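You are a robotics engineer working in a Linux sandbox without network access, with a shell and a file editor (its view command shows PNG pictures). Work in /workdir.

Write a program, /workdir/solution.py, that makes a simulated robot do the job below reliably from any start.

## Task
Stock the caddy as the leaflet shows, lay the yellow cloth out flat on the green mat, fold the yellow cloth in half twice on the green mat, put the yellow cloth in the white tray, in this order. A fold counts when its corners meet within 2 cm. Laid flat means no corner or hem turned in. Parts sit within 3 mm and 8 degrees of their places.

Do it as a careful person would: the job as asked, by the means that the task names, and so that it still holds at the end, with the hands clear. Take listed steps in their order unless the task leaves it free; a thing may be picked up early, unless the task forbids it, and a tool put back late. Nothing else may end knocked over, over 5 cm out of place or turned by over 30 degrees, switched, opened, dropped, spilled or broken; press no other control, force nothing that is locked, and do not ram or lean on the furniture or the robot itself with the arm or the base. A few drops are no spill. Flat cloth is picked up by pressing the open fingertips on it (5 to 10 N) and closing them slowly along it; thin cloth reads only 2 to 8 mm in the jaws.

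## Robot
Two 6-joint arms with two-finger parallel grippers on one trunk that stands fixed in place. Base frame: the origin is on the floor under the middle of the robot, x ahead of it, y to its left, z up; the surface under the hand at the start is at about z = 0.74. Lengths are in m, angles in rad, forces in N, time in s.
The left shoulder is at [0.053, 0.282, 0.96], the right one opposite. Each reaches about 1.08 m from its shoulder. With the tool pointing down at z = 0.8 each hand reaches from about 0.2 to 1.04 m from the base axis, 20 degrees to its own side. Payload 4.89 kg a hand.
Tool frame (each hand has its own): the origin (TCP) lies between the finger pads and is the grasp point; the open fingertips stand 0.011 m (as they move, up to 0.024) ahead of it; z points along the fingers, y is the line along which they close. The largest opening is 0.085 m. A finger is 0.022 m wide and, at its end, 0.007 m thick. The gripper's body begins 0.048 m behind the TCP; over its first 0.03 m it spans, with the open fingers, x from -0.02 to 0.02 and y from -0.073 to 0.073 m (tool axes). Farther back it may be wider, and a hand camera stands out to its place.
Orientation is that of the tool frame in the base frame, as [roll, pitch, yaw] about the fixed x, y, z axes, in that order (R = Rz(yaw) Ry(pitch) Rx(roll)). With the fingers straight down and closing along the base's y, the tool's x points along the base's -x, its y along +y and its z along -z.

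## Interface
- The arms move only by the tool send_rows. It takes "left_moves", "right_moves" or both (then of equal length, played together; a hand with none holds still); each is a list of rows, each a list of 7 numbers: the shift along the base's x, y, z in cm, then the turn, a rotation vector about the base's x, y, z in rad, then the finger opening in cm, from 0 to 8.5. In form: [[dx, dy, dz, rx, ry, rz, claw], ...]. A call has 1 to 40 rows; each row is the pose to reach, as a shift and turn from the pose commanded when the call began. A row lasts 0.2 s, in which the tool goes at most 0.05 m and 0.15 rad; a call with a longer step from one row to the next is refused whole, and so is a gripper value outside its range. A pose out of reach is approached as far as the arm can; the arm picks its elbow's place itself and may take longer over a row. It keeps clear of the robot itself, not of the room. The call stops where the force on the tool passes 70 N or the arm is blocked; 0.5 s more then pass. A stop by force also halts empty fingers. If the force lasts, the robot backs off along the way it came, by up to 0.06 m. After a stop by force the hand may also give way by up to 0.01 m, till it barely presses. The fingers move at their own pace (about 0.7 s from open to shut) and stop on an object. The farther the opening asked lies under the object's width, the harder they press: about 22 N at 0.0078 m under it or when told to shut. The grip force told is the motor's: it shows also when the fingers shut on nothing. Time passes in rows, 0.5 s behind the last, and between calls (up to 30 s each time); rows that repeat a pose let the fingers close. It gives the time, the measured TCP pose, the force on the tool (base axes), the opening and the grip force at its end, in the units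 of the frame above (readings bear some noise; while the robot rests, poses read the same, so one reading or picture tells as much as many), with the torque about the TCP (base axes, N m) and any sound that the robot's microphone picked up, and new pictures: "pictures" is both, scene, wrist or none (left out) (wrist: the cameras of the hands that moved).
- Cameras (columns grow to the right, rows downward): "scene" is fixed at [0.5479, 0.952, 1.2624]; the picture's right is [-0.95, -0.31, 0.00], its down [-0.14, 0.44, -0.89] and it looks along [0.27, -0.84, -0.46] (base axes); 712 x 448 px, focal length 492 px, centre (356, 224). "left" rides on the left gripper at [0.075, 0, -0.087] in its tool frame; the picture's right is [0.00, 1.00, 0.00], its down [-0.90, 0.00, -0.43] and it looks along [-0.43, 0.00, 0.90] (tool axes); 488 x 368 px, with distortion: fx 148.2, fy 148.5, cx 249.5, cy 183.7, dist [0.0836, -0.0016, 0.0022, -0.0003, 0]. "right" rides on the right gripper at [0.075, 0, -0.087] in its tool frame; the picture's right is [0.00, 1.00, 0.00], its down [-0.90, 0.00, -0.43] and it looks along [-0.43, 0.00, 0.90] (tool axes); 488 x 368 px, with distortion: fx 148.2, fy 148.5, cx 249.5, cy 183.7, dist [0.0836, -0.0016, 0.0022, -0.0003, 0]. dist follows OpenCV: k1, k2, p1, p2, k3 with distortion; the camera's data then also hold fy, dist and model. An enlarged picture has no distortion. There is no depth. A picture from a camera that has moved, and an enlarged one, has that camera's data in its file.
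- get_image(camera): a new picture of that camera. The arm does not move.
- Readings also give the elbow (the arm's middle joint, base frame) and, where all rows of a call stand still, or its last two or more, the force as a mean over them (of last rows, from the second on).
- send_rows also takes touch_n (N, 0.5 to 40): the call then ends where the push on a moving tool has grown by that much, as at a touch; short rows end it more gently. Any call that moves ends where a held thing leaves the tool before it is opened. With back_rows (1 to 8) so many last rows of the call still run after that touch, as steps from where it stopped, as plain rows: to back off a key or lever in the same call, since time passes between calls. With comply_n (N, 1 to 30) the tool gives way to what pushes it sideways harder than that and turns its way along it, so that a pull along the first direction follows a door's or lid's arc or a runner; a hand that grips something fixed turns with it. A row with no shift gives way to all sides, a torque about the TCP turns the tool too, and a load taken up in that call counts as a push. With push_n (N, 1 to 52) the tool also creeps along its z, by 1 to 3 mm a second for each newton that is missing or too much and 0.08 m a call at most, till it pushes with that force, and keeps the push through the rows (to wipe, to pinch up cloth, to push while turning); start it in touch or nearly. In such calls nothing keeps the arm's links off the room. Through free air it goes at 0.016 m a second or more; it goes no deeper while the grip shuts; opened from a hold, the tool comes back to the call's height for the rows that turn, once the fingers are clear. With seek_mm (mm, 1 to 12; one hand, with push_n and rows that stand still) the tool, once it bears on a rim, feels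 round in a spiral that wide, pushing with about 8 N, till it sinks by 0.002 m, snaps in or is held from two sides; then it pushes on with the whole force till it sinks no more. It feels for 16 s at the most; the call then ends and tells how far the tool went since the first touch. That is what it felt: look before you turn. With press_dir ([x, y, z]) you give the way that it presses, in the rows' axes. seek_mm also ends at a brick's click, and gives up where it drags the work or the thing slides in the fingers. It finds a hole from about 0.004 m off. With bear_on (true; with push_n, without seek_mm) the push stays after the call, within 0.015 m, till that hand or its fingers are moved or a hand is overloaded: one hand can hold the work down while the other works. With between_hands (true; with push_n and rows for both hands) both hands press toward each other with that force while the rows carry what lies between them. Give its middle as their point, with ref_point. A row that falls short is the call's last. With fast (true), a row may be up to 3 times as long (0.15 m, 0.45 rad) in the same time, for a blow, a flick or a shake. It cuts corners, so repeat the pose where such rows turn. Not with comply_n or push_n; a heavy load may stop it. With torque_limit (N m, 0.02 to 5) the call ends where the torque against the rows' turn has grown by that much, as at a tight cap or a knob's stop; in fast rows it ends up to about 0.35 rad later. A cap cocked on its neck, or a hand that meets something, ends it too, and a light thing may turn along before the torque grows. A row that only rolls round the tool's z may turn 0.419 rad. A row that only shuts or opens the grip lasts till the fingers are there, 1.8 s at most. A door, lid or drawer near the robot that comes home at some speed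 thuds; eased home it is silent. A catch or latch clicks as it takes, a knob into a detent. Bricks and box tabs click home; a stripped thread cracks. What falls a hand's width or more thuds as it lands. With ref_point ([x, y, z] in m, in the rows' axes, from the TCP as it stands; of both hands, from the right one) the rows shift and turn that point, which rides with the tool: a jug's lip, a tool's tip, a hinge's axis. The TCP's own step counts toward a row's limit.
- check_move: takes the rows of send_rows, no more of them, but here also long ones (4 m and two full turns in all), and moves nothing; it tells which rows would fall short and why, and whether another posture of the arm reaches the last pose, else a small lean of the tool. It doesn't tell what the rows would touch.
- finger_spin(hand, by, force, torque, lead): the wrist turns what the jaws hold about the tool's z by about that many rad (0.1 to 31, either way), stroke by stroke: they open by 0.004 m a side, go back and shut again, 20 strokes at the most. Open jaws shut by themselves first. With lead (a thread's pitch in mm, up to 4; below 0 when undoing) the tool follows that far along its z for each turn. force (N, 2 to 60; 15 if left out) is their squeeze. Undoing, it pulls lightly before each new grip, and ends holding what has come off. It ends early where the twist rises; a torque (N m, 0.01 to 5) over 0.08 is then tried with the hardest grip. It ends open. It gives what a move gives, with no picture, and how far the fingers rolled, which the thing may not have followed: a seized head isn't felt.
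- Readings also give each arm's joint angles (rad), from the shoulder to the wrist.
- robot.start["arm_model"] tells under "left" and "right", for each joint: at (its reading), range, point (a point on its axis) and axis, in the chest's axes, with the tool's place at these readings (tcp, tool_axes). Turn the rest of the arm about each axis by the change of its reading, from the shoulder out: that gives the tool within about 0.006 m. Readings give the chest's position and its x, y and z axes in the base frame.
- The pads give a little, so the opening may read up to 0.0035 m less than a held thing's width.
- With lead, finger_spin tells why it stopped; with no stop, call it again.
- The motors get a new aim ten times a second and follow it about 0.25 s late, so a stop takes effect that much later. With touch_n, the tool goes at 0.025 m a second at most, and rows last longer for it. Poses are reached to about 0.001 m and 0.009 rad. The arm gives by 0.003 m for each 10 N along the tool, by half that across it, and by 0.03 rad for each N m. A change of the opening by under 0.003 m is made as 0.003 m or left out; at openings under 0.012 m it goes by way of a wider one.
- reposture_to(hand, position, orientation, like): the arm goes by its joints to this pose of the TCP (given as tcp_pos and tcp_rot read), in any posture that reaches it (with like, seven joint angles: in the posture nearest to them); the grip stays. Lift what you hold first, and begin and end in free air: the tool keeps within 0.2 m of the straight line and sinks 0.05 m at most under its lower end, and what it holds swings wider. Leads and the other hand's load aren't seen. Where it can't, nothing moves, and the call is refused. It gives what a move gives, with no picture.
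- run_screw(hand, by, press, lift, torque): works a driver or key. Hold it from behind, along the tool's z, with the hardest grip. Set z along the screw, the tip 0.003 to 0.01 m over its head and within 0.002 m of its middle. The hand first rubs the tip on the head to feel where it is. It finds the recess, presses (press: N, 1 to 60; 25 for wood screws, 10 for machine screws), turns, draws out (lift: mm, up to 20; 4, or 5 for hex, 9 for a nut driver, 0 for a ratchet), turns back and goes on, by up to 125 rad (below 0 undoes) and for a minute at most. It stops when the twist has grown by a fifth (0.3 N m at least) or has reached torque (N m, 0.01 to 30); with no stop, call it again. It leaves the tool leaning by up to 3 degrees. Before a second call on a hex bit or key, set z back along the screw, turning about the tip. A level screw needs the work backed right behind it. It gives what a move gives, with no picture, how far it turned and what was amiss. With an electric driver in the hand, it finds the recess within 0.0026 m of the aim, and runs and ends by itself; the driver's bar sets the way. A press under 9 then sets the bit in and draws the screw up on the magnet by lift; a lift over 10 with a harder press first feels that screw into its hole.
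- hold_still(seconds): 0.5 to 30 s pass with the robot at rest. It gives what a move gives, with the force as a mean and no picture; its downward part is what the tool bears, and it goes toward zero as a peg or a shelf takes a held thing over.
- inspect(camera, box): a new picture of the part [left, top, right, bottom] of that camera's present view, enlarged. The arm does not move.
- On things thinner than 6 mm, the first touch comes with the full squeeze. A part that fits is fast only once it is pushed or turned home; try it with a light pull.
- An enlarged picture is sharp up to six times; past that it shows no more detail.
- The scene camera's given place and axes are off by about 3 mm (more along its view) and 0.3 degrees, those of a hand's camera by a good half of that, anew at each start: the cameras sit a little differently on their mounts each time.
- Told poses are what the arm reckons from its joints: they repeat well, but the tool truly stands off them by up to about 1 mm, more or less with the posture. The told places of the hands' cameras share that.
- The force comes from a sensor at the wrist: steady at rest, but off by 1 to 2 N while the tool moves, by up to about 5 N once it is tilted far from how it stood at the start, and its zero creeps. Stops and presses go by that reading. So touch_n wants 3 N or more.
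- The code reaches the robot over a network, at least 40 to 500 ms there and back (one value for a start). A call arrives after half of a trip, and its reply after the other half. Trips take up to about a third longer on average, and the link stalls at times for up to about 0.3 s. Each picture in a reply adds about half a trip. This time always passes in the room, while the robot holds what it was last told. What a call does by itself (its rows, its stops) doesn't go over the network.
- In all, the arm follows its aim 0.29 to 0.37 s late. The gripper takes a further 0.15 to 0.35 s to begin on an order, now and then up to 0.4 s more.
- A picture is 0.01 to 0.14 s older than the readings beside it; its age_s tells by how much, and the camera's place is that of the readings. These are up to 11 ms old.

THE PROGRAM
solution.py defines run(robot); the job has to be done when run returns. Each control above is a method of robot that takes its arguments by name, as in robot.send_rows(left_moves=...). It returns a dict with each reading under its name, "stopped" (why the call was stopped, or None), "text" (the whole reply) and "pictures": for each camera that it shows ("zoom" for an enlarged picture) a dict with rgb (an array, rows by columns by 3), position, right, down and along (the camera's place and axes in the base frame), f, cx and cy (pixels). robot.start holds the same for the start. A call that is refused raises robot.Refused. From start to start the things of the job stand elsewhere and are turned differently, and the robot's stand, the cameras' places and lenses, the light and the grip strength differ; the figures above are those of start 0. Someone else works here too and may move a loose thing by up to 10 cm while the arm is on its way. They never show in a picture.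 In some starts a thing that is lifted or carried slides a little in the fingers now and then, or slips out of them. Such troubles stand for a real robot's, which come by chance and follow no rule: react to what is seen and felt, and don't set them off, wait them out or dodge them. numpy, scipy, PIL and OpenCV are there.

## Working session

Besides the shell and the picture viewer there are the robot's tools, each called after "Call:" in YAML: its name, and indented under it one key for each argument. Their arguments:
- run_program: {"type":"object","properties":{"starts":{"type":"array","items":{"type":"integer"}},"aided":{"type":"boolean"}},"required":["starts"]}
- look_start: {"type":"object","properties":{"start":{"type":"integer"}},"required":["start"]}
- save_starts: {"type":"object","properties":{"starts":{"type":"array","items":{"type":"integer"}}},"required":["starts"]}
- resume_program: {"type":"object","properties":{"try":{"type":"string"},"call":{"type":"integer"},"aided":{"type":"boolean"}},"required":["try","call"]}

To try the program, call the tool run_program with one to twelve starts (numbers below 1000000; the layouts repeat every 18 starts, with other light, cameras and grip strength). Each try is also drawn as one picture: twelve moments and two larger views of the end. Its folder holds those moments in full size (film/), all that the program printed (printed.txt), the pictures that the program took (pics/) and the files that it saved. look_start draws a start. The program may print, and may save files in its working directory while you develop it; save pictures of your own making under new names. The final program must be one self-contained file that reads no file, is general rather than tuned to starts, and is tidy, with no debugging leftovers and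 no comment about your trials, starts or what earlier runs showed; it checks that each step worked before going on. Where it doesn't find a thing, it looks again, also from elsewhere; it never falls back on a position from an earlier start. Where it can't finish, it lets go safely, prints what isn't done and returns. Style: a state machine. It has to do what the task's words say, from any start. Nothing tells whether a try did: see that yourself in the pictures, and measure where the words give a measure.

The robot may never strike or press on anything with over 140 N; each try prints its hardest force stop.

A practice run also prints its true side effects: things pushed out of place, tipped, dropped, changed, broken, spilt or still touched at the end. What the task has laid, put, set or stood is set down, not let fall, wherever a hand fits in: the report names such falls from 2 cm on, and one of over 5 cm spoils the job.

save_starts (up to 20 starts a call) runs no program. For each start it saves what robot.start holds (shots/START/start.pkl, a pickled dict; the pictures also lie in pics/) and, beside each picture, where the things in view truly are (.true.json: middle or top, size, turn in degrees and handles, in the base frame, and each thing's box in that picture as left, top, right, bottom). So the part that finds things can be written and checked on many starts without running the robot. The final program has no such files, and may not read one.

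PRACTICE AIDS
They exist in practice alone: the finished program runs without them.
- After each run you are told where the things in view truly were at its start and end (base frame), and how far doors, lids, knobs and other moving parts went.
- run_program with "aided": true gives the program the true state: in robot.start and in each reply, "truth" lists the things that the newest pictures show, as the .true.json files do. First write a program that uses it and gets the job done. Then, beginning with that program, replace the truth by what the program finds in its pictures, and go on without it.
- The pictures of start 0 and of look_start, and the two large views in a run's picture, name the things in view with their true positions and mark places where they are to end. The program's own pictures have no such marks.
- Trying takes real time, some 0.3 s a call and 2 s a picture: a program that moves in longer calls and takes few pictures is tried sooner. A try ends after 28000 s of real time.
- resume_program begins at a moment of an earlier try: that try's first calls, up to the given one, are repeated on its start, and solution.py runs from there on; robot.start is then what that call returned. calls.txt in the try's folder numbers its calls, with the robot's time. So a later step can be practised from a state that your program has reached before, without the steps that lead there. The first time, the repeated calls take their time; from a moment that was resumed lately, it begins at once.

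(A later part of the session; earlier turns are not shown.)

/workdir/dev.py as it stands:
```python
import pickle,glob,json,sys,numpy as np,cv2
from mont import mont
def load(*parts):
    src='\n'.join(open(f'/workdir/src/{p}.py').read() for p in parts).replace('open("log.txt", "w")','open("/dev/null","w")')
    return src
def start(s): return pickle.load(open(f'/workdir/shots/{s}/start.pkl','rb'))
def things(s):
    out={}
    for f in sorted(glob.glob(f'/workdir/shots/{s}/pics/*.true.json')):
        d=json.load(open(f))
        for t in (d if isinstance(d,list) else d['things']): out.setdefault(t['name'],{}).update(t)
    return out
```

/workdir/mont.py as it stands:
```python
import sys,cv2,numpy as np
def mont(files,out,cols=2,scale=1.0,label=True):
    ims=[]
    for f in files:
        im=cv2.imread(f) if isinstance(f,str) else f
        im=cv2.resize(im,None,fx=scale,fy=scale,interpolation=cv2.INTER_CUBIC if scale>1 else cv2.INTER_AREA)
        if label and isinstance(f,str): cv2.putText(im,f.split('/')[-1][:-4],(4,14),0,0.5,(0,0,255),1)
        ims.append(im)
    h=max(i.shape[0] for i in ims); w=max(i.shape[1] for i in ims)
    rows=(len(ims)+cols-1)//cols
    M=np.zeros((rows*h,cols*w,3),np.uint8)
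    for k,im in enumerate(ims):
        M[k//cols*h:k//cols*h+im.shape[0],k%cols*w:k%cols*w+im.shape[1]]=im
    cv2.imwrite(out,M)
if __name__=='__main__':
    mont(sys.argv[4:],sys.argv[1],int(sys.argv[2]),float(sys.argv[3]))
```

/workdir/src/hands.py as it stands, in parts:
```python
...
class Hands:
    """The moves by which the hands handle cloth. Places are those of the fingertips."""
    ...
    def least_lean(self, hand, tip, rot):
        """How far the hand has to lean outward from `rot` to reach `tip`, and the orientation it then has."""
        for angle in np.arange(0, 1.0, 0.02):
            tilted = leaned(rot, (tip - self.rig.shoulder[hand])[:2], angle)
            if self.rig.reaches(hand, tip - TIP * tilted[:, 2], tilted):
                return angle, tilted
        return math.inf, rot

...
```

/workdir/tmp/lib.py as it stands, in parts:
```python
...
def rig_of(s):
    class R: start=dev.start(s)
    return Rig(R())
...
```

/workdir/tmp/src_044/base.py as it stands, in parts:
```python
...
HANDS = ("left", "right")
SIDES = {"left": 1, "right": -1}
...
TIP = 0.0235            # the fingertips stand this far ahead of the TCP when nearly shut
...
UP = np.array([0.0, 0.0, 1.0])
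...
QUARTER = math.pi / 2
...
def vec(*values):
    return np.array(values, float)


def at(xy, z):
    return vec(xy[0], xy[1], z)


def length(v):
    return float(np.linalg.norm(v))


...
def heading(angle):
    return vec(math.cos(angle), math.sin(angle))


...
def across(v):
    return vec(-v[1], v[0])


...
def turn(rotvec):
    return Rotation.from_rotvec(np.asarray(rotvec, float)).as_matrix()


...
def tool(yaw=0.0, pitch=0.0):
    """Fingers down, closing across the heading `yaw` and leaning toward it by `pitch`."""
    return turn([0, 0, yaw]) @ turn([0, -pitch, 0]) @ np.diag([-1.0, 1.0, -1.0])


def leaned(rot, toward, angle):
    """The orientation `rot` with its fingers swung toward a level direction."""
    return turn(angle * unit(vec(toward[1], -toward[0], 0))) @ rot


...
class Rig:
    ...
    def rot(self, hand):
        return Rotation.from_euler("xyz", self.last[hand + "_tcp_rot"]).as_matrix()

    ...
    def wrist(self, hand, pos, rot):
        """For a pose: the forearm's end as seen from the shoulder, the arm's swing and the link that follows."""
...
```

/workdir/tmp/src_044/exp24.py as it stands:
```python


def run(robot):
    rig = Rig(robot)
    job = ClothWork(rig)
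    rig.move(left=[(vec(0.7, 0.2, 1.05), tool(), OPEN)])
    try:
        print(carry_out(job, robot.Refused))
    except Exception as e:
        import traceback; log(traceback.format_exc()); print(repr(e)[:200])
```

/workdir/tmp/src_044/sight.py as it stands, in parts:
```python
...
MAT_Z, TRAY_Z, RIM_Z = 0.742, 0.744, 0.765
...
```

```bash
cd /workdir && cat src/sight.py src/exp24.py src/clear.py src/res.py; nproc; free -g
```

```text
# ---------------------------------------------------------------- the mat, the tray and the cloth in pictures

SIDE = 0.295            # of the cloth
MAT_Z, TRAY_Z, RIM_Z = 0.742, 0.744, 0.765
MAT_HALF = vec(0.19, 0.185)
TRAY_HALF = 0.11


def find_mat(view, palette):
    """The mat's middle and the x of the bench's front edge before it; None where they don't show whole."""
    chart = Chart(view, (0.45, -0.5), (1.25, 0.45), MAT_Z)
    outline = chart.outline(view.sample(chart.points, view.shares["mat"]) > 0.5)
    if outline is None:
        return None
    low, high = np.percentile(outline, (5, 95), axis=0)
    log('MAT', low, high, high - low)  #dbg
    if np.abs(high - low - 2 * MAT_HALF).max() > 0.015:
        return None
    strip = Chart(view, (low[0] - 0.12, low[1]), (low[0] - 0.008, high[1]), TABLE_Z, 0.0005)
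    rise = np.median(ndimage.gaussian_filter1d(palette.tint(strip.rgb)[..., 2], 2, axis=0, order=1), axis=1)
    rise *= ndimage.minimum_filter1d(view.sample(strip.points, view.clear).min(1), 21)
    return ((low + high) / 2, strip.points[rise.argmax(), 0, 0] - 0.002) if rise.max() > 0.02 else None


class Tray:
    """Found by its rim, which is brighter than what lies just outside it."""

    def __init__(self, view, palette, low, high):
        chart = Chart(view, low, high, RIM_Z, 0.0015)
        tint = palette.tint(chart.rgb)
        light = tint[..., 2] + tint[..., 1].clip(-0.1, 0.1)
        seen = view.sample(chart.points, view.clear) > 0.99
        size = light.shape[::-1]
        rim, gap, run = round((TRAY_HALF - 0.0025) / chart.cell), 4, round(1.7 * TRAY_HALF / chart.cell)
        self.score = 0
        for yaw in np.arange(-QUARTER / 2, QUARTER / 2, 0.02):
            warp = cv2.getRotationMatrix2D((size[0] / 2, size[1] / 2), -math.degrees(yaw), 1)
            level, valid = (cv2.warpAffine(np.float32(layer), warp, size) for layer in (light, seen))
            sides = []
            for axis, way in ((0, 1), (0, -1), (1, 1), (1, -1)):
                step = np.clip(level - np.roll(level, -way * gap, axis), -0.1, 0.12)
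                step *= (valid > 0.99) & (np.roll(valid, -way * gap, axis) > 0.99)
                sides.append(np.roll(ndimage.uniform_filter1d(step, run, 1 - axis), -way * rim, axis))
            total = (np.mean(sides, 0) + np.min(sides, 0)) / 0.24
            if total.max() > self.score:
                row, column = np.unravel_index(total.argmax(), total.shape)
                place = cv2.invertAffineTransform(warp) @ vec(column, row, 1)
                self.score, self.middle, self.yaw = float(total.max()), chart.low + place[::-1] * chart.cell, yaw

    def outside(self, points):
        """How far points lie outside its rim."""
        return np.abs((points - self.middle) @ turn(self.yaw * UP)[:2, :2]).max(-1) - TRAY_HALF


def fit_line(points):
    """The middle, the direction and the scatter of points that follow each other along a line."""
    middle = points.mean(0)
    direction = np.linalg.svd(points - middle, full_matrices=False)[2][0]
    direction *= np.sign(direction @ (points[-1] - points[0]))
    return middle, direction, float(np.std((points - middle) @ across(direction)))


def crossing(p, a, q, b):
    return p + a * ((q - p) @ across(b)) / (a @ across(b))


class Outline:
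    """The cloth's outer edge seen from above: a point for each millimetre, counterclockwise."""

    def __init__(self, chart, palette):
        red, blue, light = cv2.split(palette.tint(chart.rgb))
        yellow = (blue < -0.35) & (abs(red - 0.16) < 0.28) & (light > -1.9)
        edge = chart.outline(ndimage.binary_opening(yellow))
        self.area = 0 if edge is None else cv2.contourArea(np.float32(edge), oriented=True)
        if abs(self.area) < 0.004:
            raise Failure("the cloth doesn't show")
        edge = ndimage.gaussian_filter1d(edge if self.area > 0 else edge[::-1], 1.0, axis=0, mode="wrap")
        run = np.r_[0, np.cumsum(np.linalg.norm(np.roll(edge, -1, 0) - edge, axis=1))]
        marks = np.arange(0, run[-1], 0.001)
        self.points = np.stack([np.interp(marks, run[:-1], values, period=run[-1]) for values in edge.T], 1)
        self.area = abs(self.area)
        self.middle = cv2.convexHull(np.float32(self.points))[:, 0].mean(0).astype(float)

    def line(self, index, way, first, last):
        """The line through the stretch that lies from `first` to `last` mm past a point."""
        return fit_line(self.points[(index + way * np.arange(first, last)) % len(self.points)])

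    def gap(self, point):
        return float(np.linalg.norm(self.points - point, axis=1).min())

    def corners(self):
        ahead, behind = (np.roll(self.points, shift, 0) - self.points for shift in (-15, 15))
        sine = ahead[:, 0] * behind[:, 1] - ahead[:, 1] * behind[:, 0]
        angle = np.arctan2(sine, (ahead * behind).sum(1)) % (2 * math.pi)
        sharpest = (angle == ndimage.minimum_filter1d(angle, 31, mode="wrap")) & (angle <= max(2.4, angle.min()))
        return [Corner(self, index) for index in np.flatnonzero(sharpest)]

    def corner_near(self, point):
        return min(self.corners(), key=lambda corner: length(corner.tip - point))


class Corner:
    """A point of an outline. Its flaw tells how unlike a true corner of the cloth it is."""

    def __init__(self, outline, index):
        (p, a, rough_a), (q, b, rough_b) = (outline.line(index, way, 5, 32) for way in (1, -1))
        self.index = index
        self.angle = math.acos(np.clip(a @ b, -1, 1))
        self.tip = crossing(p, a, q, b) if math.sin(self.angle) > 0.3 else outline.points[index]
        self.blunt = outline.gap(self.tip)
        self.flaw = abs(self.angle - QUARTER) / 0.15 + self.blunt / 0.0015 + (rough_a + rough_b) / 0.0006
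    def __repr__(s): return f"C({s.tip.round(3)} a{math.degrees(s.angle):.0f} b{s.blunt*1000:.1f} f{s.flaw:.1f})"  #dbg


class Sheet:
    """An outline taken as four sides. Corners go by (1 far or -1 near, 1 left or -1 right)."""

    ROUND = ((1, -1), (1, 1), (-1, 1), (-1, -1))

    def __init__(self, outline):
        box = cv2.boxPoints(cv2.minAreaRect(np.float32(outline.points))).astype(float)
        box = sorted(box, key=lambda p: wrap(bearing(p - box.mean(0)) - QUARTER))
        marks = [np.linalg.norm(outline.points - p, axis=1).argmin() for p in box]
        runs = [(b - a) % len(outline.points) for a, b in zip(marks, np.roll(marks, -1))]
        if min(runs) < 60:
            raise Failure("the cloth doesn't lie square")
        sides = [outline.line(mark, 1, run // 8, run - run // 8) for mark, run in zip(marks, runs)]
        tips = [crossing(*sides[k - 1][:2], *sides[k][:2]) for k in range(4)]
        self.corner = dict(zip(self.ROUND, tips))
        self.middle = np.mean(tips, 0)
        self.lengths = np.linalg.norm(np.roll(tips, -1, 0) - tips, axis=1)     # far, left, near, right
        self.rough = max(scatter for _, _, scatter in sides)
        self.gap = {key: outline.gap(tip) for key, tip in self.corner.items()}
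        self.angle = {key: outline.corner_near(tip).angle for key, tip in self.corner.items()}

    def turned_in(self):
        """Where a corner is missing from the square, if one is."""
        return next((tip for key, tip in self.corner.items() if self.gap[key] > 0.008 or self.angle[key] > 1.95), None)
    def __repr__(s): return f"Sheet({s.middle.round(3)} L{(s.lengths*1000).round()} a{[round(math.degrees(c)) for c in s.angle.values()]} g{np.round(np.array([*s.gap.values()])*1000,1)} r{s.rough*1000:.1f})"  #dbg


def run(robot):
    rig = Rig(robot)
    job = ClothWork(rig)
    clear_items(rig)
    try:
        print(carry_out(job, robot.Refused))
    except Exception as e:
        import traceback; log(traceback.format_exc()); print(repr(e)[:200])


def clear_items(rig):
    rig.move(left=[(vec(0.7, 0.2, 1.1), tool(), OPEN)])
    rig.zoom('left', box_points((0.5, -0.3), (1.1, 0.7), 0.74))
    T = {t['name']: t for t in rig.robot.start['truth']}; T.update({t['name']: t for t in rig.truth})
    my = T['green mat']['top'][1]; mx = T['green mat']['top'][0]
    things = [t for n, t in T.items() if n.split()[-1] in ('blower', 'dropper', 'tube', 'loupe', 'pack', 'tub', 'brush')]
    P = lambda t: np.array(t.get('middle') or t.get('centre'))
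    k = 0
    for t in sorted(things, key=lambda t: -P(t)[2]):
        p = P(t)
        if p[1] > my + 0.31: continue
        others = np.array([P(o)[:2] for o in things if o is not t and not o.get('gone')])
        yaw = max(np.arange(-1.5, 1.6, 0.25), key=lambda y: min(np.linalg.norm(others - (p[:2] + s * d * across(heading(y))), axis=1).min() for s in (1, -1) for d in (0.04, 0.06)))
        z = max(p[2] + 0.005, 2 * p[2] - 0.74 - 0.04); goal = vec(mx - 0.17 + 0.09 * (k % 3), my + 0.72 + 0.1 * (k // 3)); k += 1; t['gone'] = True
        rig.move(left=[(at(p, 0.95), tool(yaw), 0.075), (at(p, z), None, None), (None, None, 0)], hold=1)
        rig.move(left=[(at(p, z + 0.14), None, None), (at(goal, z + 0.14), tool(), None), (at(goal, z + 0.002), None, None), (None, None, 0.075), (at(goal, 0.95), None, None)])
    rig.move(left=[(vec(0.7, 0.2, 1.05), tool(), OPEN)])
ARM={'left': {'at': [0.29444, 0.16633, 0.0, 1.68686, 1.85371, 1.5708, 0.29426], 'range': [[-2.96706, 2.96706], [-1.65806, 1.95477], [0.0, 0.0], [0.03491, 2.86234], [-1.15192, 4.76475], [-2.96706, 2.96706], [-3.05433, 3.05433]], 'point': [[0.06, 0.42, 0.0], [0.0199, 0.2879, 0.0], [0.0199, 0.2879, 0.0], [0.1253, 0.3929, 0.4191], [0.4856, 0.2836, 0.3099], [0.4487, 0.1621, 0.3099], [0.5444, 0.133, 0.2099]], 'axis': [[0.0, 0.0, -1.0], [0.2903, 0.9569, 0.0], [0.0, 0.0, 0.0], [0.2903, 0.9569, 0.0], [-0.2903, -0.9569, 0.0], [0.9569, -0.2903, 0.0003], [-0.0003, 0.0001, 1.0]], 'slides': [False, False, False, False, False, False, False], 'tcp': [0.5445, 0.133, 0.0678], 'tool_axes': [[-1.0, 0.0002, -0.0003], [0.0002, 1.0, -0.0001], [0.0003, -0.0001, -1.0]]}, 'right': {'at': [-0.02234, 0.09582, 0.0, 1.85075, 1.94622, 1.57115, -0.02321], 'range': [[-2.96706, 2.96706], [-1.65806, 1.95477], [0.0, 0.0], [0.03491, 2.86234], [-1.15192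, 4.76475], [-2.96706, 2.96706], [-3.05433, 3.05433]], 'point': [[0.06, -0.42, 0.0], [0.0631, -0.282, 0.0], [0.0631, -0.282, 0.0], [0.1008, -0.4139, 0.4231], [0.4654, -0.4221, 0.2792], [0.4682, -0.2951, 0.2792], [0.5681, -0.2974, 0.1792]], 'axis': [[0.0, 0.0, 1.0], [0.0224, 0.9998, 0.0], [0.0, 0.0, 0.0], [0.0224, 0.9998, 0.0], [-0.0224, -0.9998, 0.0], [-0.9998, 0.0224, 0.0002], [-0.0002, -0.0003, -1.0]], 'slides': [False, False, False, False, False, False, False], 'tcp': [0.5681, -0.2974, 0.0372], 'tool_axes': [[-1.0, -0.0009, 0.0002], [-0.0009, 1.0, -0.0003], [-0.0002, -0.0003, -1.0]]}}
def resumed(robot):
    if robot.start.get('time')==0: return robot
    w={h:(0 if robot.start[h+'_grip_width']<0.01 else min(8.5,100*robot.start[h+'_grip_width'])) if h+'_grip_width' in robot.start else 8.5 for h in HANDS}
    r=robot.send_rows(left_moves=[[0,0,0,0,0,0,w['left']]],right_moves=[[0,0,0,0,0,0,w['right']]],pictures='both'); r['arm_model']=ARM
    class R:
        def __getattr__(s,k): return getattr(robot,k)
    rb=R(); rb.start=r
    return rb
def gaps(w,tag):
    c=np.array(w.truth['own_corners']); d=sorted(round(1000*length(c[i]-c[j])) for i in range(4) for j in range(i))
    log('RES',tag,d,w.truth['lies_open']); print(tag,d); return d
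2
               total        used        free      shared  buff/cache   available
Mem:               3           0           3           0           0           3
Swap:              0           0           0
```

```bash
cd /workdir && ls shots | head -30; ls tmp | head -80; grep -n "fell short" -B6 runs/046_start16/log.txt | cut -c1-260 | head -60
```

```text
0
1
10
11
12
13
14
15
16
17
2
3
4
5
6
7
8
9
e1.py
e2.py
fa.py
first.py
g1.py
g2.py
g3.py
g4.py
g5.py
hb.py
items_old.py
lay.py
lib.py
log.txt
m.png
m1.png
nth.py
prof.py
room.py
se.py
seq.py
sheet0.png
sheet1.png
sheet2.png
solution_041.py
src_042
src_043
src_044
stock_old.py
sub.py
t1.py
t10.py
t11.py
t2.py
t3.py
t4.py
t5.py
t6.py
t7.py
t8.py
t9.py
221-  #146 t=260.1 l:[0.7541, 0.028, 1.0949] F[0.3, -0.6, -1.0] w0.0021 g22.6 r:[0.7543, -0.2311, 1.0942] F[1.1, 0.1, 0.8] w0.0021 g22.4
222-  #147 t=261.7 l:[0.7533, 0.0319, 1.0934] F[0.4, -2.6, -0.5] w0.0021 g22.9 r:[0.754, -0.2331, 1.0939] F[0.7, 2.1, 0.7] w0.0021 g22.9
223-SPAN 0.2495 True
224-  #148 zoom scene hangright
225-   cloth [256, 278, 281, 295, 387, 397] [[0.754, -0.225, 1.093], [0.757, 0.031, 1.09], [0.782, 0.022, 0.796], [0.759, -0.257, 0.817]] 0.1 1.093
226-  #149 t=267.0 l:[0.8834, -0.0273, 0.8793] F[-0.2, 0.1, -0.4] w0.0021 g23.0 r:[0.7002, -0.2081, 0.8656] F[1.8, 0.7, 0.5] w0.0021 g22.9 left hand out of reach, approached as far as the arm can: row 20 (row 20: joint 3 at its end (1 is at the shoulder); shor
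227:FAIL third_corner the left hand fell short
--
373-  #247 t=435.4 l:[0.754, 0.0346, 1.0934] F[0.2, -0.8, -1.1] w0.0024 g3.2 r:[0.7538, -0.2367, 1.0936] F[1.1, 0.5, 0.7] w0.0021 g23.0
374-  #248 t=436.9 l:[0.7539, 0.0388, 1.0944] F[0.4, -1.8, -1.1] w0.0033 g4.9 r:[0.7539, -0.2398, 1.0942] F[0.7, 1.1, 0.4] w0.0021 g22.8
375-SPAN 0.2631 True
376-  #249 zoom scene hangright
377-   cloth [268, 283, 285, 295, 383, 415] [[0.753, 0.037, 1.089], [0.774, 0.013, 0.796], [0.752, -0.269, 0.808], [0.754, -0.231, 1.09]] 0.1 1.09
378-  #250 t=442.2 l:[0.8933, -0.0185, 0.8801] F[-0.7, 0.0, -0.9] w0.0027 g3.8 r:[0.7004, -0.208, 0.8661] F[0.9, 0.3, 0.1] w0.0021 g23.2 left hand out of reach, approached as far as the arm can: row 20 (row 20: joint 3 at its end (1 is at the shoulder); short 
379:FAIL third_corner the left hand fell short
```

```bash
cd /workdir && grep -n "#149 " runs/046_start16/log.txt; grep -n "#149 \|#150 \|#151 " runs/046_start12/log.txt | cut -c1-400; cat tmp/lib.py | head -30; cat tmp/t11.py | head -30; grep -h "out of reach" runs/046_start*/log.txt | sed 's/.*hand out/hand out/' | cut -c1-200 | sort | uniq -c
```

```text
226:  #149 t=267.0 l:[0.8834, -0.0273, 0.8793] F[-0.2, 0.1, -0.4] w0.0021 g23.0 r:[0.7002, -0.2081, 0.8656] F[1.8, 0.7, 0.5] w0.0021 g22.9 left hand out of reach, approached as far as the arm can: row 20 (row 20: joint 3 at its end (1 is at the shoulder); short by 0.026 m and 0.07 rad)
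215:  #149 t=337.2 l:[0.5802, -0.0739, 0.7753] F[-1.1, -0.4, 2.0] w0.0205 g0.0 r:[0.8576, -0.0742, 0.7764] F[-2.9, 0.1, -2.9] w0.0205 g0.0
216:  #150 t=338.9 l:[0.5779, -0.1, 0.8689] F[-0.9, -0.9, 1.8] w0.0205 g0.0 r:[0.8582, -0.1009, 0.8696] F[-2.9, -0.1, -2.7] w0.0205 g0.1
217:  #151 t=341.8 l:[0.6208, 0.0789, 0.9655] F[0.5, -0.1, 0.2] w0.0205 g0.0 r:[0.8162, -0.1181, 0.9658] F[1.1, -0.3, -0.3] w0.0205 g0.2
def mk(g,f):
    d=pickle.load(open(f,'rb')); h=d['camera']; e=d.get('error'); v=View(d['pic']).shifted(np.zeros(6) if e is None else e); g.last=d['last']; v.truth=d['truth']
    v.clear=np.ones(v.rgb.shape[:2],np.float32)
    for side in (1, -1):
        finger = finger_hull(g.width(h)) * (1.15, side, 1)
        outline = v.pixels(g.pos(h) + finger[finger[:, 2] > -0.06] @ g.rot(h).T)
        cv2.fillConvexPoly(v.clear, cv2.convexHull(np.int32(outline)), 0)
    v.clear = cv2.erode(v.clear, np.ones((7, 7)))
    v.shares={k:x*v.clear for k,x in g.palette[h].shares(v.rgb).items()}; v.hand=h; return v
def rig_of(s):
    class R: start=dev.start(s)
    return Rig(R())
def tr(v,name): return next((t for t in v.truth or [] if t['name']==name),None)
import dev, numpy as np, glob, re
exec(dev.load('base','colour','items','stock')); exec(open('tmp/lib.py').read())
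# survey shares, and turn plans for the crowded cases
for s in (0,3,7,10,13,16):
    g=rig_of(s); S=Stocking(g); L=open(f'runs/036_start{s}/log.txt').read()
    fs=sorted(glob.glob(f'runs/036_start{s}/z*_survey.pkl'))
    for k in (0,3):
        views=[mk(g,f) for f in fs[k:k+3]]; out=[]; found=[]
        for it in sorted(S.items,key=lambda i:i.colour=='black'):
            t=next((tr(v,it.name) for v in views if tr(v,it.name)),None)
            foot,score=it.search(views,found,bool(k and t.get('tilt',0)>10)); it.foot,it.frame=foot,np.eye(3); it.fit(*views); found.append(it)
            out.append(f"{it.colour[:3]}{'*' if t.get('tilt',0)>10 else ''} {score:.2f}/{it.share(*views):.2f}/{length(it.foot[:2]-t['centre'][:2])*1000:.0f}")
        print(s,*out)
    c=tr(views[2],'cleaning caddy'); S.caddy.middle=vec(*c['centre'][:2])
    ex=sorted(glob.glob(f'runs/036_start{s}/z*_examine.pkl')); n=int(fs[3].split('/z')[1][:3])
    ex=[f for f in ex if int(f.split('/z')[1][:3])>n][:3]; views=[mk(g,f) for f in ex]
    name=re.search(r'DROPPED (\D+) ',L)[1]; it=next(i for i in S.items if i.name==name)
    t=time.time(); it.fit_fallen(views); t1=time.time(); p=S.plan_turn(it); print('   ',name,it.share(*views).round(2),None if p is None else np.round(p,3),round(t1-t,1),round(time.time()-t1,1), [round(g[0]*1000) for g in sorted(S.fallen_grips(it))[-1:]])
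      1 hand out of reach, approached as far as the arm can: row 20 (row 20: joint 3 at its end (1 is at the shoulder); short by 0.024 m and 0.07 rad)
      2 hand out of reach, approached as far as the arm can: row 20 (row 20: joint 3 at its end (1 is at the shoulder); short by 0.026 m and 0.07 rad)
      1 hand out of reach, approached as far as the arm can: row 20 (row 20: joint 3 at its end (1 is at the shoulder); short by 0.027 m and 0.087 rad)
```

```bash
cd /workdir && cat dev.py; cat > tmp/r3.py <<'EOF'
import dev, numpy as np, sys
exec(dev.load('base','colour','sight','hands','cloth')); exec(open('tmp/lib.py').read())
def margin(g,hand,pos,rot):
    w=g.wrist(hand,pos,rot)[0]; return g.UPPER_ARM+g.FOREARM-length(w)
for s in (16,12,3,10):
    g=rig_of(s); print(s,g.shoulder)
    for mat in ((0.87,-0.07),(0.87,-0.02),(0.82,-0.07)):
        for slant,dy,last in ((-0.9,0,-0.2),(-0.9,0.04,-0.2),(-0.9,0.04,0),(-0.8,0.04,0),(-0.9,0.06,0)):
            H=Hands(g); H.inward={h:0.35 for h in HANDS}; H.span=0.25; H.yaw={'left':0.0,'right':QUARTER}
            edge=mat[0]-0.225
            way, goal = heading(slant), vec(edge - 0.042, mat[1]+dy)
            marks = ((-0.06, 0.33, 0), (-0.01, 0.27, 0), (0.14, 0.12, 0), (0.2,0.08,last/2), (0.275, 0.03, last))
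            spin=turn(slant*UP); out=[]
            for run,h,lean in marks:
                mid=goal+run*way+across(way)*H.span/2
                for hand,side in SIDES.items():
                    if hand=='right': continue
                    tip=at(mid,MAT_Z+h)+spin@vec(0,side*H.span/2,0); rot=spin@leaned(leaned(tool(H.yaw[hand]),(0,-side),H.inward[hand]),(1,0),lean)
                    out.append((round(H.least_lean(hand,tip,rot)[0],2), round(margin(g,hand,tip-TIP*rot[:,2],rot),3)))
            print('  ',mat,slant,dy,last,out,tip.round(3))
    break
EOF
python3 tmp/r3.py 2>&1 || PYTHONPATH=. python3 tmp/r3.py
```

```text
import pickle,glob,json,sys,numpy as np,cv2
from mont import mont
def load(*parts):
    src='\n'.join(open(f'/workdir/src/{p}.py').read() for p in parts).replace('open("log.txt", "w")','open("/dev/null","w")')
    return src
def start(s): return pickle.load(open(f'/workdir/shots/{s}/start.pkl','rb'))
def things(s):
    out={}
    for f in sorted(glob.glob(f'/workdir/shots/{s}/pics/*.true.json')):
        d=json.load(open(f))
        for t in (d if isinstance(d,list) else d['things']): out.setdefault(t['name'],{}).update(t)
    return out
16 {'left': array([0.0599, 0.42  , 0.9601]), 'right': array([ 0.0599, -0.42  ,  0.9601])}
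   (0.87, -0.07) -0.9 0 -0.2 [(np.float64(0.0), 0.019), (np.float64(0.0), 0.008), (np.float64(0.3), -0.07), (np.float64(0.58), -0.141), (inf, -0.228)] [ 0.97  -0.13   0.772]
   (0.87, -0.07) -0.9 0.04 -0.2 [(np.float64(0.0), 0.027), (np.float64(0.0), 0.019), (np.float64(0.24), -0.056), (np.float64(0.5), -0.125), (np.float64(0.9), -0.211)] [ 0.97  -0.09   0.772]
   (0.87, -0.07) -0.9 0.04 0 [(np.float64(0.0), 0.027), (np.float64(0.0), 0.019), (np.float64(0.24), -0.056), (np.float64(0.42), -0.1), (np.float64(0.74), -0.161)] [ 0.97  -0.09   0.772]
   (0.87, -0.07) -0.8 0.04 0 [(np.float64(0.0), 0.056), (np.float64(0.0), 0.047), (np.float64(0.16), -0.032), (np.float64(0.34), -0.078), (np.float64(0.64), -0.141)] [ 0.974 -0.053  0.772]
   (0.87, -0.07) -0.9 0.06 0 [(np.float64(0.0), 0.031), (np.float64(0.0), 0.023), (np.float64(0.22), -0.049), (np.float64(0.38), -0.093), (np.float64(0.68), -0.153)] [ 0.97  -0.07   0.772]
   (0.87, -0.02) -0.9 0 -0.2 [(np.float64(0.0), 0.029), (np.float64(0.0), 0.021), (np.float64(0.22), -0.052), (np.float64(0.48), -0.121), (np.float64(0.88), -0.206)] [ 0.97  -0.08   0.772]
   (0.87, -0.02) -0.9 0.04 -0.2 [(np.float64(0.0), 0.036), (np.float64(0.0), 0.029), (np.float64(0.18), -0.04), (np.float64(0.42), -0.107), (np.float64(0.78), -0.19)] [ 0.97  -0.04   0.772]
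   (0.87, -0.02) -0.9 0.04 0 [(np.float64(0.0), 0.036), (np.float64(0.0), 0.029), (np.float64(0.18), -0.04), (np.float64(0.34), -0.083), (np.float64(0.62), -0.141)] [ 0.97  -0.04   0.772]
   (0.87, -0.02) -0.8 0.04 0 [(np.float64(0.0), 0.063), (np.float64(0.0), 0.056), (np.float64(0.1), -0.017), (np.float64(0.26), -0.062), (np.float64(0.54), -0.123)] [ 0.974 -0.003  0.772]
   (0.87, -0.02) -0.9 0.06 0 [(np.float64(0.0), 0.038), (np.float64(0.0), 0.033), (np.float64(0.16), -0.034), (np.float64(0.32), -0.076), (np.float64(0.58), -0.134)] [ 0.97  -0.02   0.772]
   (0.82, -0.07) -0.9 0 -0.2 [(np.float64(0.0), 0.061), (np.float64(0.0), 0.052), (np.float64(0.12), -0.025), (np.float64(0.4), -0.096), (np.float64(0.76), -0.184)] [ 0.92  -0.13   0.772]
   (0.82, -0.07) -0.9 0.04 -0.2 [(np.float64(0.0), 0.07), (np.float64(0.0), 0.063), (np.float64(0.08), -0.01), (np.float64(0.32), -0.079), (np.float64(0.68), -0.166)] [ 0.92  -0.09   0.772]
   (0.82, -0.07) -0.9 0.04 0 [(np.float64(0.0), 0.07), (np.float64(0.0), 0.063), (np.float64(0.08), -0.01), (np.float64(0.24), -0.055), (np.float64(0.5), -0.115)] [ 0.92  -0.09   0.772]
   (0.82, -0.07) -0.8 0.04 0 [(np.float64(0.0), 0.098), (np.float64(0.0), 0.091), (np.float64(0.0), 0.015), (np.float64(0.16), -0.032), (np.float64(0.42), -0.095)] [ 0.924 -0.053  0.772]
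   (0.82, -0.07) -0.9 0.06 0 [(np.float64(0.0), 0.074), (np.float64(0.0), 0.068), (np.float64(0.04), -0.003), (np.float64(0.22), -0.047), (np.float64(0.46), -0.107)] [ 0.92  -0.07   0.772]
```

```bash
cd /workdir && grep -H "INTRAY\|RES tray\|RES fold2\|RES grip\|RES tow\|RES let\|RES pat" runs/046_start*/log.txt | cut -c6-220; cat tmp/lay.py; python3 tmp/lay.py 046
```

```text
046_start12/log.txt:RES fold2 [2, 3, 3, 5, 6, 8] [[0.862, 0.072, 0.747], [0.864, 0.073, 0.745], [0.865, 0.072, 0.743], [0.86, 0.072, 0.749]] 0.27 0.759
046_start12/log.txt:RES grip [3, 7, 7, 9, 11, 13] [[0.858, 0.065, 0.747], [0.859, 0.072, 0.746], [0.86, 0.073, 0.743], [0.851, 0.065, 0.748]] 0.24 0.77
046_start12/log.txt:RES tow [2, 7, 9, 9, 13, 13] [[0.922, -0.294, 0.749], [0.915, -0.292, 0.748], [0.914, -0.293, 0.746], [0.922, -0.303, 0.75]] 0.25 0.771
046_start12/log.txt:RES let [3, 7, 9, 9, 13, 13] [[0.922, -0.293, 0.749], [0.915, -0.291, 0.748], [0.913, -0.293, 0.746], [0.921, -0.302, 0.75]] 0.25 0.773
046_start12/log.txt:RES pat [3, 8, 9, 9, 13, 14] [[0.922, -0.294, 0.749], [0.915, -0.291, 0.748], [0.914, -0.293, 0.746], [0.922, -0.303, 0.75]] 0.25 0.766
046_start12/log.txt:RES tray [3, 8, 8, 9, 13, 13] [[0.922, -0.294, 0.749], [0.915, -0.291, 0.748], [0.914, -0.293, 0.746], [0.922, -0.302, 0.75]] 0.25 0.767
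046_start12/log.txt:INTRAY -0.019 0.021 (0.15549957752227783, 0.15230399370193481)
046_start14/log.txt:RES fold2 [2, 2, 3, 4, 5, 7] [[0.869, 0.023, 0.743], [0.867, 0.023, 0.744], [0.866, 0.024, 0.746], [0.864, 0.022, 0.748]] 0.26 0.754
046_start14/log.txt:RES grip [2, 6, 7, 8, 11, 13] [[0.864, 0.021, 0.743], [0.863, 0.02, 0.745], [0.862, 0.014, 0.746], [0.856, 0.012, 0.748]] 0.24 0.774
046_start14/log.txt:RES tow [2, 9, 9, 11, 14, 15] [[0.896, -0.335, 0.745], [0.897, -0.334, 0.747], [0.906, -0.333, 0.748], [0.908, -0.342, 0.75]] 0.24 0.773
046_start14/log.txt:RES let [2, 9, 9, 11, 14, 15] [[0.895, -0.332, 0.745], [0.897, -0.331, 0.746], [0.906, -0.331, 0.748], [0.907, -0.34, 0.75]] 0.26 0.773
046_start14/log.txt:RES pat [2, 9, 9, 11, 14, 15] [[0.895, -0.332, 0.745], [0.897, -0.331, 0.746], [0.906, -0.331, 0.748], [0.907, -0.34, 0.75]] 0.26 0.763
046_start14/log.txt:RES tray [2, 9, 9, 11, 14, 15] [[0.895, -0.332, 0.745], [0.897, -0.331, 0.746], [0.906, -0.331, 0.748], [0.907, -0.34, 0.75]] 0.26 0.763
046_start14/log.txt:INTRAY -0.0242 0.022 (0.15598592162132263, 0.1517583131790161)
046_start15/log.txt:RES fold2 [2, 3, 26, 27, 28, 29] [[0.867, 0.071, 0.743], [0.865, 0.07, 0.745], [0.894, 0.073, 0.743], [0.893, 0.074, 0.744]] 0.29 0.759
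046_start3/log.txt:RES fold2 [2, 3, 3, 10, 11, 12] [[0.87, 0.017, 0.744], [0.869, 0.019, 0.746], [0.87, 0.017, 0.747], [0.859, 0.019, 0.743]] 0.27 0.758
046_start3/log.txt:RES grip [2, 2, 4, 9, 11, 12] [[0.864, 0.017, 0.744], [0.865, 0.015, 0.745], [0.865, 0.014, 0.747], [0.855, 0.019, 0.743]] 0.22 0.781
046_start3/log.txt:RES tow [3, 3, 4, 7, 8, 10] [[0.935, -0.303, 0.746], [0.937, -0.301, 0.747], [0.936, -0.304, 0.749], [0.933, -0.31, 0.745]] 0.22 0.781
046_start3/log.txt:RES let [3, 4, 4, 7, 8, 10] [[0.932, -0.303, 0.747], [0.935, -0.301, 0.747], [0.934, -0.304, 0.749], [0.93, -0.309, 0.745]] 0.25 0.777
046_start3/log.txt:RES pat [4, 4, 4, 6, 8, 10] [[0.932, -0.303, 0.746], [0.935, -0.301, 0.747], [0.934, -0.304, 0.749], [0.93, -0.309, 0.745]] 0.25 0.765
046_start3/log.txt:RES tray [4, 4, 5, 6, 7, 10] [[0.932, -0.303, 0.746], [0.935, -0.301, 0.747], [0.934, -0.305, 0.749], [0.93, -0.309, 0.745]] 0.25 0.767
046_start3/log.txt:INTRAY -0.025 0.0214 (0.15699994564056396, 0.15299999713897705)
046_start5/log.txt:RES fold2 [4, 5, 9, 11, 11, 13] [[0.919, 0.022, 0.745], [0.917, 0.022, 0.749], [0.915, 0.02, 0.753], [0.908, 0.024, 0.743]] 0.25 0.762
046_start5/log.txt:RES grip [4, 4, 8, 10, 11, 13] [[0.914, 0.021, 0.745], [0.913, 0.018, 0.748], [0.911, 0.016, 0.751], [0.905, 0.024, 0.743]] 0.23 0.772
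046_start5/log.txt:RES tow [5, 7, 9, 9, 9, 11] [[0.987, -0.308, 0.747], [0.991, -0.309, 0.75], [0.988, -0.314, 0.753], [0.984, -0.316, 0.745]] 0.23 0.777
046_start5/log.txt:RES let [5, 6, 8, 9, 10, 10] [[0.979, -0.307, 0.748], [0.983, -0.308, 0.75], [0.982, -0.313, 0.754], [0.977, -0.314, 0.745]] 0.24 0.778
046_start5/log.txt:RES pat [5, 6, 8, 9, 10, 10] [[0.979, -0.307, 0.748], [0.983, -0.308, 0.75], [0.982, -0.313, 0.754], [0.977, -0.314, 0.745]] 0.25 0.767
046_start5/log.txt:RES tray [4, 6, 8, 8, 10, 10] [[0.979, -0.307, 0.749], [0.983, -0.308, 0.75], [0.982, -0.313, 0.754], [0.977, -0.314, 0.745]] 0.25 0.769
046_start5/log.txt:INTRAY -0.0114 0.0206 (0.15052735805511475, 0.15359409153461456)
046_start7/log.txt:RES fold2 [4, 5, 7, 10, 10, 12] [[0.915, 0.069, 0.743], [0.912, 0.069, 0.745], [0.919, 0.07, 0.746], [0.915, 0.065, 0.754]] 0.27 0.757
046_start7/log.txt:RES grip [3, 8, 9, 12, 14, 16] [[0.909, 0.069, 0.743], [0.907, 0.069, 0.745], [0.915, 0.064, 0.746], [0.908, 0.058, 0.754]] 0.24 0.769
046_start7/log.txt:RES tow [2, 7, 9, 14, 16, 18] [[0.96, -0.255, 0.745], [0.962, -0.254, 0.746], [0.968, -0.252, 0.749], [0.97, -0.263, 0.757]] 0.24 0.77
046_start7/log.txt:RES let [2, 8, 9, 14, 16, 17] [[0.96, -0.255, 0.745], [0.961, -0.254, 0.746], [0.968, -0.252, 0.748], [0.97, -0.263, 0.756]] 0.26 0.774
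046_start7/log.txt:RES pat [2, 8, 9, 14, 16, 16] [[0.96, -0.255, 0.745], [0.961, -0.254, 0.746], [0.968, -0.252, 0.748], [0.969, -0.263, 0.756]] 0.26 0.764
046_start7/log.txt:RES tray [2, 8, 9, 14, 16, 16] [[0.96, -0.255, 0.745], [0.961, -0.254, 0.746], [0.968, -0.252, 0.748], [0.969, -0.263, 0.756]] 0.26 0.765
046_start7/log.txt:INTRAY -0.0056 0.021 (0.1511656641960144, 0.15079592168331146)
046_start9/log.txt:RES fold2 [1, 4, 6, 7, 9, 9] [[0.917, 0.122, 0.743], [0.917, 0.122, 0.744], [0.922, 0.125, 0.746], [0.924, 0.124, 0.749]] 0.27 0.757
046_start9/log.txt:RES grip [2, 4, 4, 14, 15, 16] [[0.913, 0.121, 0.743], [0.912, 0.121, 0.745], [0.915, 0.121, 0.747], [0.901, 0.114, 0.749]] 0.21 0.771
046_start9/log.txt:RES tow [3, 5, 8, 22, 23, 26] [[0.953, -0.242, 0.745], [0.955, -0.244, 0.747], [0.96, -0.242, 0.748], [0.968, -0.262, 0.751]] 0.22 0.781
046_start9/log.txt:RES let [3, 5, 8, 21, 22, 25] [[0.95, -0.24, 0.745], [0.952, -0.242, 0.747], [0.957, -0.241, 0.748], [0.963, -0.261, 0.751]] 0.25 0.776
046_start9/log.txt:RES pat [3, 5, 8, 21, 21, 24] [[0.95, -0.24, 0.745], [0.952, -0.242, 0.747], [0.957, -0.24, 0.748], [0.962, -0.26, 0.751]] 0.26 0.77
046_start9/log.txt:RES tray [3, 5, 8, 21, 21, 25] [[0.95, -0.24, 0.745], [0.952, -0.242, 0.747], [0.957, -0.24, 0.748], [0.963, -0.26, 0.751]] 0.26 0.771
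046_start9/log.txt:INTRAY -0.0184 0.0221 (0.15700000524520874, 0.15599998831748962)
import sys,glob,pickle,numpy as np
np.set_printoptions(precision=0,suppress=True,linewidth=220,floatmode='fixed')
def cloth(f):
    t=[t for t in pickle.load(open(f,'rb'))['truth'] or [] if t['name']=='yellow cloth']
    return t[0] if t else None
A=[]
for run in sys.argv[1].split(','):
  for d in sorted(glob.glob(f'runs/{run}_start*')):
    fs=sorted(glob.glob(d+'/z*.pkl'),key=lambda f:int(f.split('/')[-1][1:].split('_')[0]))
    def last(tag):
        L=[f for f in fs if f.endswith('_'+tag+'.pkl')]; return cloth(L[-1]) if L else None
    cs=[last(t) for t in ('fold2','towgrip','tray')]
    if not all(cs): continue
    order=np.argsort(np.array(cs[0]['own_corners'])[:,2],kind='stable'); row=[]
    for c in cs:
        p=np.array(c['own_corners'])[order][:,:2]; m=np.array(c.get('middle') or c.get('centre'))[:2]
        u=p.mean(0)-m; a=np.arctan2(u[1],u[0])-np.pi/4; R=np.array([[np.cos(a),-np.sin(a)],[np.sin(a),np.cos(a)]])
        row.append(((p[1:]-p[0])@R*1000).ravel())
    A.append(row); print(d[5:].ljust(12),*row)
A=np.array(A); print('mean',*A.mean(0)); print('std',*A.std(0))
046_start12  [-1.  1. -3.  0. -5.  0.] [-1. -1. -2. -8. -9. -8.] [  2.  -1.  -2.  -8. -10.  -7.]
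046_start14  [-2. -0. -3.  1. -5. -1.] [-1. -1. -2. -7. -8. -9.] [  1.  -2.  -1. -11. -10. -10.]
046_start3   [11. -2. 10.  0. 11. -2.] [ 9. -2. 10. -4. 10. -5.] [ 6. -2.  8. -5.  4. -4.]
046_start5   [11. -2.  9. -2.  7. -4.] [ 9. -3.  8. -6.  6. -8.] [ 7. -2.  6. -6.  1. -5.]
046_start7   [-3. -0.  4.  1.  0. -4.] [ -2.   0.   6.  -5.  -1. -11.] [  1.  -1.   5.  -7.  -6. -10.]
046_start9   [0. 0. 5. 3. 7. 2.] [ -1.   0.   2.  -0. -13.  -6.] [ -2.  -2.   0.  -7. -20. -13.]
mean [ 3. -0.  4.  1.  3. -1.] [ 2. -1.  4. -5. -3. -8.] [ 2. -2.  3. -7. -7. -8.]
std [6. 1. 5. 1. 6. 2.] [5. 1. 5. 3. 8. 2.] [3. 1. 4. 2. 8. 3.]
```

```bash
cd /workdir && cat tmp/nth.py | head -30; python3 tmp/nth.py 046 420 4 9,12,14,7 fold2:-1,towgrip:-1,tray:-1 2>&1 | tail -3
```

```text
# nth.py run width cols starts tag:n,tag:n : n-th picture of each tag
import sys,glob,pickle,cv2,numpy as np
sys.path.insert(0,'.')
from mont import mont
run,W,cols=sys.argv[1],int(sys.argv[2]),int(sys.argv[3]); ims=[]
tags=[t.split(':') for t in sys.argv[5].split(',')]
for s in sys.argv[4].split(','):
    fs=sorted(glob.glob(f'runs/{run}_start{s}/z*.pkl'),key=lambda f:int(f.split('/')[-1][1:].split('_')[0])); tg=[f.split('/')[-1].split('_',1)[1][:-4] for f in fs]
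    for t,n in tags:
        L=[f for f,g in zip(fs,tg) if g==t]
        try: f=L[int(n)]
        except IndexError: ims.append(np.zeros((int(W*0.762),W,3),np.uint8)); continue
        im=pickle.load(open(f,'rb'))['pic']['rgb'][:,:,::-1].copy()
        if im.shape[1]>500: im=im[:,62:650]
        im=cv2.resize(im,(W,int(W*0.762)),interpolation=cv2.INTER_AREA)
        cv2.putText(im,f"{s} {f.split('/')[-1][1:-4]}",(3,14),0,0.45,(0,0,255),1); ims.append(im)
mont(ims,'tmp/m.png',cols,1.0)
```

```bash
cd /workdir && python3 tmp/nth.py 046 440 3 9,12,3 fold2:-1,towgrip:-1,tray:-1 2>&1 | tail -3
```

```text
(no output)
```

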